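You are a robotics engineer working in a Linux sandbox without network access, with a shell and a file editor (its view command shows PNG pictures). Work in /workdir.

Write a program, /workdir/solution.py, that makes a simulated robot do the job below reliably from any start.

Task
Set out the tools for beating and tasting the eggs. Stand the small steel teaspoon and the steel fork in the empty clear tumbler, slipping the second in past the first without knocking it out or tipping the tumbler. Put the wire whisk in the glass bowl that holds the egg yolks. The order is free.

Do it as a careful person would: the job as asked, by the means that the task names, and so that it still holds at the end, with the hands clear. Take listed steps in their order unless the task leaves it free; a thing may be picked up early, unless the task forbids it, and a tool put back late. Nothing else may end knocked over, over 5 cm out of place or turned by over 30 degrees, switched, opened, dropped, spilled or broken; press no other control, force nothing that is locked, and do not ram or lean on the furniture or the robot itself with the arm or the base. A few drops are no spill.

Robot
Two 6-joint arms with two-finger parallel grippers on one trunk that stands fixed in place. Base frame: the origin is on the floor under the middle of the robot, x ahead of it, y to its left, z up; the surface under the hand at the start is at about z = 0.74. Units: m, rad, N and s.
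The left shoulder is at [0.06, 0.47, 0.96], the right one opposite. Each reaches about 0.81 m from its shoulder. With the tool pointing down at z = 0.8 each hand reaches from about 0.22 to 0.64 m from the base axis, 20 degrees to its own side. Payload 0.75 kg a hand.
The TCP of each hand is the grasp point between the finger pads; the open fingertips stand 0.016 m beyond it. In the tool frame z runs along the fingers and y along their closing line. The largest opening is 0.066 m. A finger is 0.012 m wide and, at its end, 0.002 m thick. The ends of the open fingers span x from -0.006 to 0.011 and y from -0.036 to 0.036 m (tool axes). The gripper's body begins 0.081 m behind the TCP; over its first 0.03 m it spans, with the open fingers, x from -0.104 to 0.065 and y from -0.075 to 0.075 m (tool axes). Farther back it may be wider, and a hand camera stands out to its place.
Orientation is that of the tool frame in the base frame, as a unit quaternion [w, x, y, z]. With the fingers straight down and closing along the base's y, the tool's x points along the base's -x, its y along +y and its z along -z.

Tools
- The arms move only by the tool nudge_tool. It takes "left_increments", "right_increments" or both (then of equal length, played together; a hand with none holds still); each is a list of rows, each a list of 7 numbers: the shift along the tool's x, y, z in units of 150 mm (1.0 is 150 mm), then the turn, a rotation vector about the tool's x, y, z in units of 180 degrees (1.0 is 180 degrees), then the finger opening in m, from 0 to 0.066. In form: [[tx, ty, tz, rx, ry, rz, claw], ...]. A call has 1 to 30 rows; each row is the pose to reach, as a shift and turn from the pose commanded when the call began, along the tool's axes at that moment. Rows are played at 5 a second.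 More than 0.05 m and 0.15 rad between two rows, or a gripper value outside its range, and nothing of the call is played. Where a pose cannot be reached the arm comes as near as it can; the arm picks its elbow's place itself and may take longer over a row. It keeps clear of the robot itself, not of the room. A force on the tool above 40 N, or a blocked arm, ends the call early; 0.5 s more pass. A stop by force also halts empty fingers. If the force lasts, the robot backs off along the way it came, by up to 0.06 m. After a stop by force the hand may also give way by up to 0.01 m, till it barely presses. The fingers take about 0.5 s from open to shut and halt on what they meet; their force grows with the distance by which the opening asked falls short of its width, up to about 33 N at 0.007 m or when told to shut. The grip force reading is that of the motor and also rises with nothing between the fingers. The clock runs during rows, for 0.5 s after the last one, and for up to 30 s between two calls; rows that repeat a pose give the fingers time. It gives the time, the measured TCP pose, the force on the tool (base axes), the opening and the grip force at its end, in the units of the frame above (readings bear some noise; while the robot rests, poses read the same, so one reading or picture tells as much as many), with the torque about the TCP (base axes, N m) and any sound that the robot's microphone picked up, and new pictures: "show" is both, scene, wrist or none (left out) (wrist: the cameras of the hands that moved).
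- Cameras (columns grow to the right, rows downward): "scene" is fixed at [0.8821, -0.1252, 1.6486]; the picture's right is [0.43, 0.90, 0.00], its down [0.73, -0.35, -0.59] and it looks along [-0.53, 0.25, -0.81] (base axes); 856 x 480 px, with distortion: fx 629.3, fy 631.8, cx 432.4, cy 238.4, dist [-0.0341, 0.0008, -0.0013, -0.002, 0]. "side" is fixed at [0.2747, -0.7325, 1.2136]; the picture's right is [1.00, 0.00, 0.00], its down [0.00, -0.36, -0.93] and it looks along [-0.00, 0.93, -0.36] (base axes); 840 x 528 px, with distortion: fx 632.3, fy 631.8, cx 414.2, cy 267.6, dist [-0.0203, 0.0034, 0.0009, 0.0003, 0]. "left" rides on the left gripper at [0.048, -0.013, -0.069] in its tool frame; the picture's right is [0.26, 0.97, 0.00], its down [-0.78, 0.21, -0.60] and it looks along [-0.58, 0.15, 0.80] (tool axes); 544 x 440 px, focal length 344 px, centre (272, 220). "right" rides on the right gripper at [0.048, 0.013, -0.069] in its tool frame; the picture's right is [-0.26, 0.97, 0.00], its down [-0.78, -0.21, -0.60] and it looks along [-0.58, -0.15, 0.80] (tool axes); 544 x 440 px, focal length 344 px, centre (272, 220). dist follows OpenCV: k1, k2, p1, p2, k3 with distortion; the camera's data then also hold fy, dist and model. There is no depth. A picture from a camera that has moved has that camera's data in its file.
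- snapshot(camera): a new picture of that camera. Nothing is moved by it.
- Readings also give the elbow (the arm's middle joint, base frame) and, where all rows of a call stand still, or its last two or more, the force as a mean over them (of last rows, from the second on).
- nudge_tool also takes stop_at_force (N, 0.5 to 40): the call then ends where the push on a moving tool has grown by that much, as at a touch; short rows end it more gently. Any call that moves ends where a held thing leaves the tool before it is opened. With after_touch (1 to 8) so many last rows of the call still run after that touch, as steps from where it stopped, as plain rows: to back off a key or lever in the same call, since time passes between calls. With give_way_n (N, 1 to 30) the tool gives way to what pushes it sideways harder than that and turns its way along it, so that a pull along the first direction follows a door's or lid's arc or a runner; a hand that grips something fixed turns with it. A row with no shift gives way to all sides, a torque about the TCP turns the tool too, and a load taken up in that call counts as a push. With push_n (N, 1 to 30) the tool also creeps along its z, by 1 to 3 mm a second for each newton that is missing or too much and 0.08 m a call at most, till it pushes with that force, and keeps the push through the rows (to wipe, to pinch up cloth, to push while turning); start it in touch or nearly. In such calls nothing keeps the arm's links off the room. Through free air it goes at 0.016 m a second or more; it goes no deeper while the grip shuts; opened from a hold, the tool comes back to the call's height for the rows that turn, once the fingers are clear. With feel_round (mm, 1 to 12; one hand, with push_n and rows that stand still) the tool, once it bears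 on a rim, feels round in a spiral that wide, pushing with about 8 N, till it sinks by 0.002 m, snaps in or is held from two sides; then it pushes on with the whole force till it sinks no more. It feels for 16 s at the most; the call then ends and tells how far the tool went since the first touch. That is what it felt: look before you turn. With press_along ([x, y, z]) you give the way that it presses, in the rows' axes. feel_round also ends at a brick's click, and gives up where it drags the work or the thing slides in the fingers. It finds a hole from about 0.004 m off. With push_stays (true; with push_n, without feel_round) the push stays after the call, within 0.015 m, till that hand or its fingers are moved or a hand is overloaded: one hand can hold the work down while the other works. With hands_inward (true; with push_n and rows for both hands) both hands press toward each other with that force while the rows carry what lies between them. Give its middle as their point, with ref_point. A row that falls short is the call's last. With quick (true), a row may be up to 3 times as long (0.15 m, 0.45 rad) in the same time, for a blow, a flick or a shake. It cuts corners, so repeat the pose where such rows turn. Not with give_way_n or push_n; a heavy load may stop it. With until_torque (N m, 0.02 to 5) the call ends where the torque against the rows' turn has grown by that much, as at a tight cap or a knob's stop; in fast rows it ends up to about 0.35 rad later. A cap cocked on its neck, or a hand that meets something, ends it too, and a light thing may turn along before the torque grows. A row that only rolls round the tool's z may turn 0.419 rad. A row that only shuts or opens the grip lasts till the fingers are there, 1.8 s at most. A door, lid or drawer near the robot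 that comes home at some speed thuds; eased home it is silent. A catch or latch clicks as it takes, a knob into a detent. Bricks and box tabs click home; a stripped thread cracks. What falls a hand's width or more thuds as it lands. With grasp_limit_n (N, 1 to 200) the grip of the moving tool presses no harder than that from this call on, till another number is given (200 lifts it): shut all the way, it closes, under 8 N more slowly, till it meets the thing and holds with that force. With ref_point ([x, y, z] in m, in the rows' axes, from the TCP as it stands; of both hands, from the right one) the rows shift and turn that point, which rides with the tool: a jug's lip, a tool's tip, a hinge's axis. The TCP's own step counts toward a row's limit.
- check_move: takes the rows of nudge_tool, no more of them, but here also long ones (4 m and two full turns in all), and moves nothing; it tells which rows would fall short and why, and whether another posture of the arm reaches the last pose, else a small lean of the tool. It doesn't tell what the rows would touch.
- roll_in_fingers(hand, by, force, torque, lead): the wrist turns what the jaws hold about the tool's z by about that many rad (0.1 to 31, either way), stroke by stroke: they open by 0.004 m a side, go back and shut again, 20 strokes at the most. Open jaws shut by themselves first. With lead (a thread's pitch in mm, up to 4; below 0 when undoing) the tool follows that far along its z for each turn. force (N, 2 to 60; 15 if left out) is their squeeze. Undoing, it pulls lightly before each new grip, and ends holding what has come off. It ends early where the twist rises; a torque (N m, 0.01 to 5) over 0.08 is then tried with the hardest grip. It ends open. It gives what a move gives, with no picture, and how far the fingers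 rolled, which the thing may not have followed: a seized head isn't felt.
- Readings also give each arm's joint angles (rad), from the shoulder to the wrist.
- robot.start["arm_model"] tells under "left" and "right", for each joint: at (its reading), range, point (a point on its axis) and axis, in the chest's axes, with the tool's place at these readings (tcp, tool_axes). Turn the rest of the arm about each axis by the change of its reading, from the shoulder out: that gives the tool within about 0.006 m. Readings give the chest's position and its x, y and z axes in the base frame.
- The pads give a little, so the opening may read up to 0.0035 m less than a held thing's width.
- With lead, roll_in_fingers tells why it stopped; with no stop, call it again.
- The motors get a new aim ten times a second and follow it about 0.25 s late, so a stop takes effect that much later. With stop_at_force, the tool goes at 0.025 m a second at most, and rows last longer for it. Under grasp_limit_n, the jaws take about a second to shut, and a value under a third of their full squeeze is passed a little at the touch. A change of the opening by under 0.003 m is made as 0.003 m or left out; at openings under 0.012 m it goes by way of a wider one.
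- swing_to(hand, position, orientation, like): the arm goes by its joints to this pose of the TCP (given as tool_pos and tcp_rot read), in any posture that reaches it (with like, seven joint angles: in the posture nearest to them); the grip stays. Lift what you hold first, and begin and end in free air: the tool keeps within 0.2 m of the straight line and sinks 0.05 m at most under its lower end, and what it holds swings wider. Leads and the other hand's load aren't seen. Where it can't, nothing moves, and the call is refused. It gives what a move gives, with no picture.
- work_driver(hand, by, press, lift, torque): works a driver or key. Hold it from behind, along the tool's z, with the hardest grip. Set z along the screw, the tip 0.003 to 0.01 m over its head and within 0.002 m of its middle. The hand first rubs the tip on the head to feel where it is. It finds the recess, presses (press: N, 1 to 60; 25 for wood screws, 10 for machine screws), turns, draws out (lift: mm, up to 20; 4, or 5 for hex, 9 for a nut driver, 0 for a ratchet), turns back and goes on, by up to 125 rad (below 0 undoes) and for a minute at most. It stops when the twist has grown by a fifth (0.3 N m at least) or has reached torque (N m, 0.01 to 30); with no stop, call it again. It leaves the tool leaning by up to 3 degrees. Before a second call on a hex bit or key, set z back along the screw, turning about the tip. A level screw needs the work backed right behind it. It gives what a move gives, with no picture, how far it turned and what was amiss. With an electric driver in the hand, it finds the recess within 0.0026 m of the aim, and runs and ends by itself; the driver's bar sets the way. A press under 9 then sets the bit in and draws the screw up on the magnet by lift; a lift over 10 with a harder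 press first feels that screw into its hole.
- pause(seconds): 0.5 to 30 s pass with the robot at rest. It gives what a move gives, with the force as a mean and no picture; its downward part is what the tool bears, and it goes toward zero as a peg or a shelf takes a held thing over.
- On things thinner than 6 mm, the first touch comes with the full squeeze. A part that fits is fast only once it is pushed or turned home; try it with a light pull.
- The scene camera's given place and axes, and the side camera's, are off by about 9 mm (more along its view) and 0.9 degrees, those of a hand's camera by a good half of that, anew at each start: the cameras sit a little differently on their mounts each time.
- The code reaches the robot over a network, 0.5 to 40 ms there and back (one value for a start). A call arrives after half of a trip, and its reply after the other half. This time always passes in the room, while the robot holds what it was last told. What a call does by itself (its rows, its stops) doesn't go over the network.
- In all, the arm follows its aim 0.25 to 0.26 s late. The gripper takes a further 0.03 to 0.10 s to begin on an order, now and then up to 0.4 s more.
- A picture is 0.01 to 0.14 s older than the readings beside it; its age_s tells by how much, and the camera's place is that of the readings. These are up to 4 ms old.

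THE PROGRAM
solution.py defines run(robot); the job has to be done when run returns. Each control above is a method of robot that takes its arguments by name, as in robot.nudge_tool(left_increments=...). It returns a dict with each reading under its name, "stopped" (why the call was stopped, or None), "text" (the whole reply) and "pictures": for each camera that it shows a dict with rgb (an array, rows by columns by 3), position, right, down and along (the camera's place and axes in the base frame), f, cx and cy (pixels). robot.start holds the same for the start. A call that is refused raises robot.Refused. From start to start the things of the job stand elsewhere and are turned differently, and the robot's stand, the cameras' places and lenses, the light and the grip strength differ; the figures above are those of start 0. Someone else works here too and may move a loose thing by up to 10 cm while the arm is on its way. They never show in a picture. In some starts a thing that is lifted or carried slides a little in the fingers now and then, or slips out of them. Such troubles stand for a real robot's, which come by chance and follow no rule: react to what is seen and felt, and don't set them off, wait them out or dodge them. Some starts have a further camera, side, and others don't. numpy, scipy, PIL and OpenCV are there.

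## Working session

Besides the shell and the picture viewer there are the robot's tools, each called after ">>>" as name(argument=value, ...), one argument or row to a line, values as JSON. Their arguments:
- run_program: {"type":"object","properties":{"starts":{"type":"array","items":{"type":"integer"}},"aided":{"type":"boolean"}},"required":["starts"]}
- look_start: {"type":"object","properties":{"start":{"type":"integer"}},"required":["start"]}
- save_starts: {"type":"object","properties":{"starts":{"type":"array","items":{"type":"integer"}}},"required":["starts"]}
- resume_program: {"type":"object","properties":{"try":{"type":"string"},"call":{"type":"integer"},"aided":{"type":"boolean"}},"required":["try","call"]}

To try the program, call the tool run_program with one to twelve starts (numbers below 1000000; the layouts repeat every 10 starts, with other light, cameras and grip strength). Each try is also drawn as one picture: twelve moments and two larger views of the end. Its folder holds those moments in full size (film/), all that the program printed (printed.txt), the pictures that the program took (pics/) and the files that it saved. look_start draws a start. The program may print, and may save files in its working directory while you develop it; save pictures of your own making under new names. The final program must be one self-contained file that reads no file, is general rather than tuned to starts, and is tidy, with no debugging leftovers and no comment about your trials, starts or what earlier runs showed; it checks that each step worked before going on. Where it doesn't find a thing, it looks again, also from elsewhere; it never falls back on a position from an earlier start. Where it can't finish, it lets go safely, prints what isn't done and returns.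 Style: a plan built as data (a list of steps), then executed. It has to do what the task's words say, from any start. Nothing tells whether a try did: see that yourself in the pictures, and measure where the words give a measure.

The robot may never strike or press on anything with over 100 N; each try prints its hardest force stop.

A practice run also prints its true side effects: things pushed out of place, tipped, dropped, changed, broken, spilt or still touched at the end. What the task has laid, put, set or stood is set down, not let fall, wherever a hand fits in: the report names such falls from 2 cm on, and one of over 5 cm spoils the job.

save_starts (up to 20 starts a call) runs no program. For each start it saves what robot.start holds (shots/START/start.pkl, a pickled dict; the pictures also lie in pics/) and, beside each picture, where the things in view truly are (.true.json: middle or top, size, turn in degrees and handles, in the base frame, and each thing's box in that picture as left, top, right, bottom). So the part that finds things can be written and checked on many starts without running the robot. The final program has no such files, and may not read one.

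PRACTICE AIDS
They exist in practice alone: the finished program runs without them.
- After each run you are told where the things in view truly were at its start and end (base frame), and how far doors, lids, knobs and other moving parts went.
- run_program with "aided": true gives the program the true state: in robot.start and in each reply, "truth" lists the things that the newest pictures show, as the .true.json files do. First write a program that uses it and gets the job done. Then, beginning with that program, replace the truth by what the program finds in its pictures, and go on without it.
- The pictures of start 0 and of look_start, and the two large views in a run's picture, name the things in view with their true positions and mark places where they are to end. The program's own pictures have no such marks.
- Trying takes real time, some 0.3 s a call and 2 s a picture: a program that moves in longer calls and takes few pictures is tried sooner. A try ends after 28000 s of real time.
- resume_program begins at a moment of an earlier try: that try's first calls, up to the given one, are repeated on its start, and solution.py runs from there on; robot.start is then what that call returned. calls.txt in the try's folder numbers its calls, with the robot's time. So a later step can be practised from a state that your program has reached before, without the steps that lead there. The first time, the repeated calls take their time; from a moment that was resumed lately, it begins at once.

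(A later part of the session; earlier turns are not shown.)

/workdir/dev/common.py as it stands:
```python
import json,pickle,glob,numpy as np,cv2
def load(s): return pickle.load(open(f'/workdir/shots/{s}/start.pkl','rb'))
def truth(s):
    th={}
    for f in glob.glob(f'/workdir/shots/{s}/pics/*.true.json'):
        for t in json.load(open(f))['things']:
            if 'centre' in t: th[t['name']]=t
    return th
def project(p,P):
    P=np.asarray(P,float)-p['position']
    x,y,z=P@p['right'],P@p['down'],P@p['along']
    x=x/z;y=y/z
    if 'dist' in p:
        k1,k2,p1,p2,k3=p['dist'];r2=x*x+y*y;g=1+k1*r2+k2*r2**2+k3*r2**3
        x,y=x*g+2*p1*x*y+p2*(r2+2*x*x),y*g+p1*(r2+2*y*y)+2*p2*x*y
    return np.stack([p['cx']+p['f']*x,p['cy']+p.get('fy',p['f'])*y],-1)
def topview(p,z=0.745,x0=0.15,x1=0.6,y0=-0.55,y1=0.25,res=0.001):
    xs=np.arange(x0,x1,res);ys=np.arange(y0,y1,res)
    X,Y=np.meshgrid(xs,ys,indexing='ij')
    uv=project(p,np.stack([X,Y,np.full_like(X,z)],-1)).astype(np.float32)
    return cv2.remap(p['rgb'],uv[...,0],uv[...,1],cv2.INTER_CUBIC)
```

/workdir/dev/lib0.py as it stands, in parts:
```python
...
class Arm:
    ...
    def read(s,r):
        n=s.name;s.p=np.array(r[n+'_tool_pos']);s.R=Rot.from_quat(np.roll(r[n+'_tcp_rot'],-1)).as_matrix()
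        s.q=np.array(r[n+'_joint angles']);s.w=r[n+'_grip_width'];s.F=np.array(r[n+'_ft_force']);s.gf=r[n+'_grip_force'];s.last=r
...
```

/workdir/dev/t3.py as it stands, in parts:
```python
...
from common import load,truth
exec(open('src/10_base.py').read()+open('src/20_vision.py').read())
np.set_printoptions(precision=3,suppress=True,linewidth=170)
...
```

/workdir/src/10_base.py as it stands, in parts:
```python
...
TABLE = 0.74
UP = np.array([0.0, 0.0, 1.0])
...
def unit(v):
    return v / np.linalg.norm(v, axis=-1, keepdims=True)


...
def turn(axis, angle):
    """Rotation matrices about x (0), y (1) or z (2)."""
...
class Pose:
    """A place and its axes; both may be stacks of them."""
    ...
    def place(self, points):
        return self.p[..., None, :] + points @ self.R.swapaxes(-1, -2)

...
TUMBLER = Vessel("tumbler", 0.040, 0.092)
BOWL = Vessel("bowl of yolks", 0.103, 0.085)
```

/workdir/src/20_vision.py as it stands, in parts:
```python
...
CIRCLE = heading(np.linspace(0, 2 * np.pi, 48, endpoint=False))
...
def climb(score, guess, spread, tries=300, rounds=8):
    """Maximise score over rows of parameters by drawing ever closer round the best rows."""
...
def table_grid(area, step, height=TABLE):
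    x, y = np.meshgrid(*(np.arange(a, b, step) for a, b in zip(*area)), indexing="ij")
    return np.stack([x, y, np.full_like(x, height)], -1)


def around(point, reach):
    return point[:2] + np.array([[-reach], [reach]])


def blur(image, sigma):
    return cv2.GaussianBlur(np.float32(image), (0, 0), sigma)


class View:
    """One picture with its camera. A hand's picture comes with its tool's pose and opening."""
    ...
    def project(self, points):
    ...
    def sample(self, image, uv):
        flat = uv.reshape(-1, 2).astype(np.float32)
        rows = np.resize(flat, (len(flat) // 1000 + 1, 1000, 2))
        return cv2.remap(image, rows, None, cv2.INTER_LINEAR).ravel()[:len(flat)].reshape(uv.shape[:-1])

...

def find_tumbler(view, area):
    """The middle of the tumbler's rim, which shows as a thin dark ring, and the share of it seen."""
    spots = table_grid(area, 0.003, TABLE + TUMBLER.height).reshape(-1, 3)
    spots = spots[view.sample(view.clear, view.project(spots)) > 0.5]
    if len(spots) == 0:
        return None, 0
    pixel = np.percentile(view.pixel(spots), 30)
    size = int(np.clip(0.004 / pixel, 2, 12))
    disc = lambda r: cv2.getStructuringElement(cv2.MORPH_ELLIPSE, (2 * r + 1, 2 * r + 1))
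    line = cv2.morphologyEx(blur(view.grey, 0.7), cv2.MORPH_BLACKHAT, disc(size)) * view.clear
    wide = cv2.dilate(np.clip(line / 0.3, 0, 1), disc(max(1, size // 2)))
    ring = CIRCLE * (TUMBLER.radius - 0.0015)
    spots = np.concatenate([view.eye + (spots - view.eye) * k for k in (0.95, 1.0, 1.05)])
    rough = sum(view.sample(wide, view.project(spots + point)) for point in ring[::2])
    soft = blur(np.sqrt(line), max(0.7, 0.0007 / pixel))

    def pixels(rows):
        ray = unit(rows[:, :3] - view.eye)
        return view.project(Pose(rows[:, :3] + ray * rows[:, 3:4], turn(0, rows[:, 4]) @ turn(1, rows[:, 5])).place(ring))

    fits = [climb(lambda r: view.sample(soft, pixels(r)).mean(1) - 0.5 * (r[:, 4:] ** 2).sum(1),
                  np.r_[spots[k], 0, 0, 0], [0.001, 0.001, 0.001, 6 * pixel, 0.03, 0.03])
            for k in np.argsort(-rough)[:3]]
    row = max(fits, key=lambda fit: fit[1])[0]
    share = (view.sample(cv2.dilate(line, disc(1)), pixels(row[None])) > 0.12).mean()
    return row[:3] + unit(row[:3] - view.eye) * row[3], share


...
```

View /workdir/pics/v.png

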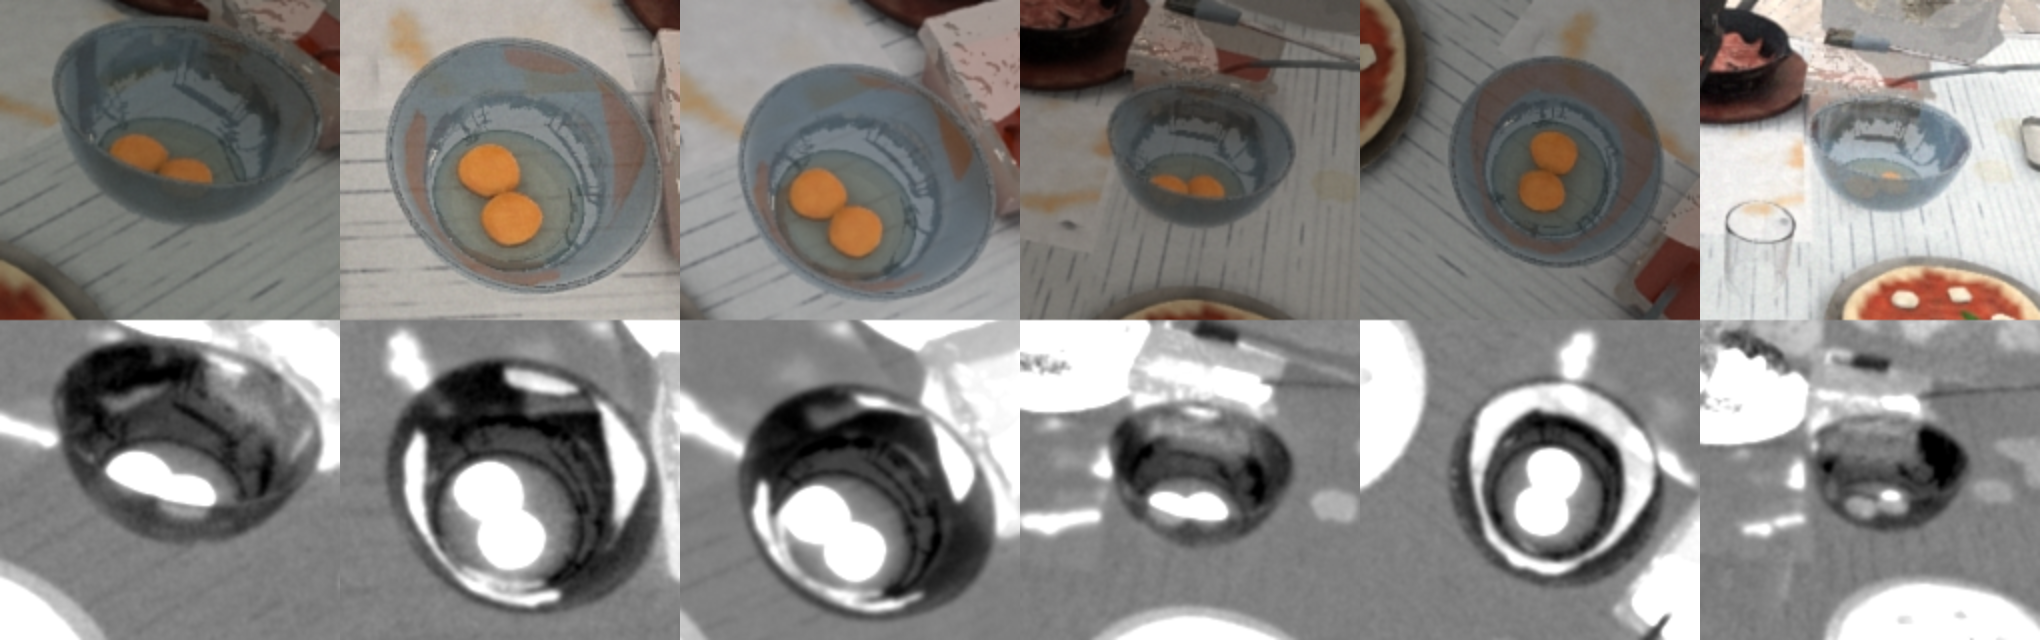

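```bash
cd /workdir && python3 - <<'E'
s=open('src/20_vision.py').read()
a=s.index('def find_tumbler')
s=s[:a]+'''def disc(radius):
    return cv2.getStructuringElement(cv2.MORPH_ELLIPSE, (2 * radius + 1, 2 * radius + 1))


def find_tumbler(view, area):
    """The middle of the tumbler's rim, which shows as a thin dark ring, and how sure that is."""
    spots = table_grid(area, 0.003, TABLE + TUMBLER.height).reshape(-1, 3)
    spots = spots[view.sample(np.ones_like(view.grey), view.project(spots)) > 0.5]
    if len(spots) == 0:
        return None, 0
    pixel = np.percentile(view.pixel(spots), 30)
    size = int(np.clip(0.004 / pixel, 2, 12))
    line = cv2.morphologyEx(blur(view.grey, 0.7), cv2.MORPH_BLACKHAT, disc(size)) * view.clear
    strong = np.clip(line / 0.3, 0, 1)
    wide = cv2.dilate(strong, disc(max(1, size // 2))) - blur(strong, 3 * size)
    ring = CIRCLE * (TUMBLER.radius - 0.0015)
    spots = np.concatenate([view.eye + (spots - view.eye) * k for k in (0.95, 1.0, 1.05)])
    rough = sum(view.sample(wide, view.project(spots + point)) for point in ring[::2])
    soft = blur(np.sqrt(line), max(0.7, 0.0007 / pixel))

    def rims(rows):
        middle = rows[:, :3] + unit(rows[:, :3] - view.eye) * rows[:, 3:4]
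        return Pose(middle, turn(0, rows[:, 4]) @ turn(1, rows[:, 5]))

    def darkness(rows):
        return view.sample(soft, view.project(rims(rows).place(ring))).mean(1) - 0.5 * (rows[:, 4:] ** 2).sum(1)

    spread = [0.001, 0.001, 0.001, 6 * pixel, 0.03, 0.03]
    fits = [climb(darkness, np.r_[spots[k], 0, 0, 0], spread) for k in np.argsort(-rough)[:3]]
    rim = rims(max(fits, key=lambda fit: fit[1])[0][None])
    peak = cv2.dilate(line, disc(1))
    on, inside, outside = (view.sample(peak, view.project(rim.place(ring * k))) for k in (1, 0.8, 1.2))
    return rim.p[0], ((on > 0.12) & (on > 1.5 * np.minimum(inside, outside))).mean()


def find_bowl(view, area):
    """The middle of the rim of the bluish glass bowl, and how sure that is."""
    spots = table_grid(area, 0.006, TABLE + BOWL.height)
    bluish = np.float32(view.tint < -0.045) * (view.shade < 1.2) * view.clear
    spots = spots[cv2.blur(view.sample(bluish, view.project(spots)), (29, 29)) > 0.15]
    if len(spots) == 0:
        return None, 0
    walls = np.array([CIRCLE * BOWL.radius * width - UP * BOWL.height * depth
                      for width, depth in ((1, 0), (0.88, 0.4), (0.7, 0.72))])
    tint, grey = blur(view.tint, 1), blur(view.grey, 1)

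    def edge(centres, gap):
        middle = view.project(centres)[:, None]
        out = view.project(centres[:, None, None] + walls) - middle[:, None]
        out = np.take_along_axis(out, np.linalg.norm(out, axis=-1).argmax(1)[:, None, :, None], 1)[:, 0]
        uv = np.array([middle + out * (1 - gap), middle + out * (1 + gap)])
        (inner, outer), (dim, light) = view.sample(tint, uv), view.sample(grey, uv)
        cue = np.maximum((np.minimum(outer, 0.02) - inner) / 0.06, np.minimum(light - dim, 0.25) / 0.35)
        return np.where(view.sample(view.clear, uv).min(0) > 0.99, np.clip(cue, 0, 1), 0.25).mean(1)

    first = spots[edge(spots, 0.09).argmax()]
    centre, _ = climb(lambda c: edge(c, 0.025) + edge(c, 0.06) - (10 * (c[:, 2] - first[2])) ** 2,
                      first, [0.006] * 3)
    return centre, edge(centre[None], 0.05)[0]


def shows_yolks(view, rim):
    uv = view.project(table_grid(around(rim, 0.06), 0.003, TABLE + 0.015))
    yellow = view.sample(view.yellow - np.median(view.yellow[view.plain > 0]), uv)
    return ((yellow > 0.35) & (view.sample(view.tint, uv) > 0.45)).mean() > 0.03
'''
open('src/20_vision.py','w').write(s)
E
python3 dev/t3.py | cut -c1-150 | awk 'NR<=20 || NR%4==0'
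```

```text
 0| scene bowl [-5. 10. 18.] 0.90 0.3s tum [-13.  20.  10.] 1.00 0.2s| side bowl [-13. -14.  -6.] 0.72 0.2s tum [-7. -7. -2.] 0.81 0.2s
 1| scene bowl [  5. -11.  13.] 0.95 0.2s tum [-7. -3.  4.] 1.00 0.2s| side bowl [  1. -19.   0.] 0.71 0.2s tum [-1. -8.  4.] 0.62 0.2s
 2| scene bowl [ 20. -20.   1.] 0.89 0.2s tum [ 13.  -3. -18.] 0.94 0.2s| side bowl [ 121. -146.    4.] 0.45 0.2s tum [107. 267. -30.] 0.42 0.2s
 3| scene bowl [17.  4.  9.] 0.98 0.2s tum [ -4.   6. -20.] 0.56 0.2s| side bowl [ 11. -21.  -2.] 0.69 0.2s tum [ 8.  2. -7.] 0.52 0.2s
 4| scene bowl [-8.  7. 13.] 0.82 0.2s tum [-11.  15.   8.] 0.90 0.2s| side bowl [  3. -49. -11.] 0.65 0.2s tum [  4. -16. -11.] 0.69 0.2s
 5| scene bowl [ -2. -25.   6.] 0.91 0.2s tum [ -4. -15. -10.] 0.94 0.2s| side bowl [ 27. -41.  -9.] 0.67 0.2s tum [125. 311. -34.] 0.54 0.2s
 6| scene bowl [ 23. -29.   9.] 0.90 0.2s tum [ 21. -16.   5.] 1.00 0.2s| side bowl [ -7. -35.   5.] 0.69 0.3s tum [-73. 241. -15.] 0.40 0.2s
 7| scene bowl [22. -5. 14.] 0.85 0.2s tum [ 13.  -1. -11.] 0.75 0.2s| side bowl [ 41. -18.  -9.] 0.72 0.2s tum [112. -60. -27.] 0.31 0.2s
 8| scene bowl [ 11. -33.  10.] 0.88 0.2s tum [  4. -17.   4.] 0.98 0.2s| side bowl [ 15. -30.   6.] 0.57 0.2s tum [108. 111.  36.] 0.58 0.2s
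 9| scene bowl [ 27. -18.  -5.] 0.86 0.2s tum [ 19.  -8. -26.] 1.00 0.2s| side bowl [ 7. -9. -4.] 0.79 0.2s tum [18. -7.  6.] 0.67 0.2s
10| scene bowl [ 9.  6. 16.] 0.97 0.2s tum [16.  2. 21.] 0.85 0.2s| side bowl [ 10. -22.  -9.] 0.70 0.2s tum [ -5.   6. -13.] 0.69 0.2s
11| scene bowl [  1. -18.   9.] 0.87 0.2s tum [-6. -7. -1.] 1.00 0.2s| side bowl [ -5. -25.  -3.] 0.66 0.2s tum [ -5. -14.  -1.] 0.52 0.2s
12| scene bowl [  0. -13.  18.] 0.88 0.2s tum [-6. -4.  6.] 1.00 0.2s| side bowl [ -5. -10.   8.] 0.70 0.2s tum [-4. -9. 11.] 0.69 0.2s
13| scene bowl [  1. -13.  10.] 0.95 0.2s tum [  1. -10.  11.] 0.83 0.2s| side bowl [ 7. -9. -5.] 0.76 0.2s tum [ 180. -249.   -3.] 0.48 0.2s
14| scene bowl [-20.  -7.  12.] 0.82 0.2s tum [-18.   4.   7.] 1.00 0.2s| side bowl [-3. -4. -1.] 0.76 0.2s tum [-1. -3.  0.] 0.85 0.2s
15| scene bowl [22. -2. 11.] 0.98 0.2s tum [15.  0. -9.] 0.65 0.2s| side bowl [ 14. -28.  -4.] 0.60 0.2s tum [-17.  45. -19.] 0.65 0.2s
16| scene bowl [  5. -24.   9.] 0.78 0.2s tum [  4. -11.   4.] 1.00 0.2s| side bowl [ 11. -32.   4.] 0.65 0.2s tum [ 13. -20.   5.] 0.75 0.2s
17| scene bowl [23. -5. 13.] 0.93 0.2s tum [  4.   0. -68.] 0.60 0.2s| side bowl [-10.  10.   3.] 0.70 0.2s tum [-7. 12.  9.] 0.90 0.2s
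18| scene bowl [-3. 21. 13.] 0.85 0.2s tum [-7. 17. -6.] 1.00 0.2s| side bowl [  2. -30.   1.] 0.56 0.2s tum [  8. -44.  18.] 0.73 0.2s
19| scene bowl [ 11. -18.   4.] 0.81 0.2s tum [12. -8.  4.] 0.79 0.2s| side bowl [ 6. -9. -1.] 0.81 0.2s tum [ 5. -3.  2.] 0.69 0.2s
0 r 35_-0.05_0.96 [-1. -9. -3.] 1.00 0.1s old [-1. -9. -3.] 1.00 bowl None 0.00
0 l 35_-0.05_0.96 [ 6. -4. -1.] 1.00 0.1s old [ 5. -4. -1.] 1.00 bowl None 0.00
1 r 35_-0.05_0.96 [-10.   3.  -8.] 1.00 0.1s old [-9.  2. -8.] 1.00 bowl None 0.00
1 l 35_-0.05_0.96 [ 0. -1. -8.] 1.00 0.1s old [ 0. -1. -8.] 1.00 bowl None 0.00
6 r 35_-0.05_0.96 [ 4. -1.  1.] 1.00 0.1s old [ 4. -1.  1.] 1.00 bowl None 0.00
6 l 35_-0.05_0.96 [ 0. 13. -7.] 1.00 0.1s old [ 0. 13. -7.] 1.00 bowl None 0.00
8 r 35_-0.05_0.96 [ 0. -3. -3.] 1.00 0.1s old [ 0. -3. -3.] 1.00 bowl None 0.00
8 l 35_-0.05_0.96 [ -9.  -5. -10.] 1.00 0.1s old [ -9.  -5. -11.] 1.00 bowl None 0.00
```

```bash
cd /workdir && python3 - <<'E'
import sys;sys.path.insert(0,'dev')
from common import load
exec(open('src/10_base.py').read()+open('src/20_vision.py').read())
ims=[]
for s,cam in((0,'side'),(3,'side'),(1,'scene'),(7,'scene'),(5,'side'),(14,'side')):
    st=load(s);p=st['pictures'][cam];v=View(p);im=(255*(p['rgb'][...,::-1]/255.)**0.45).astype(np.uint8).copy()
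    T=Pose(np.array(st['right_tool_pos']),Rotation.from_quat(np.roll(st['right_tcp_rot'],-1)).as_matrix())
    im=cv2.resize(im,None,fx=2.5,fy=2.5,interpolation=cv2.INTER_CUBIC)
    for z in(-0.081,-0.111):
        q=v.project(T.place(np.array([[-0.104,-0.075,z],[0.065,-0.075,z],[0.065,0.075,z],[-0.104,0.075,z]])))*2.5
        cv2.polylines(im,[q.astype(np.int32)],True,(0,255,0),1)
    cv2.circle(im,tuple((v.project(T.p)*2.5).astype(int)),3,(0,0,255),-1);cv2.circle(im,tuple((v.project(T.place(np.array([[0.048,0.013,-0.069]]))[0])*2.5).astype(int)),3,(255,0,0),-1)
    c=(v.project(T.p+UP*0.09)*2.5).astype(int);im=cv2.copyMakeBorder(im,400,400,400,400,0);ims.append(im[c[1]+100:c[1]+700,c[0]+100:c[0]+700])
cv2.imwrite('pics/v.png',np.vstack([np.hstack(ims[:3]),np.hstack(ims[3:])]))
E
```

```text
(no output)
```

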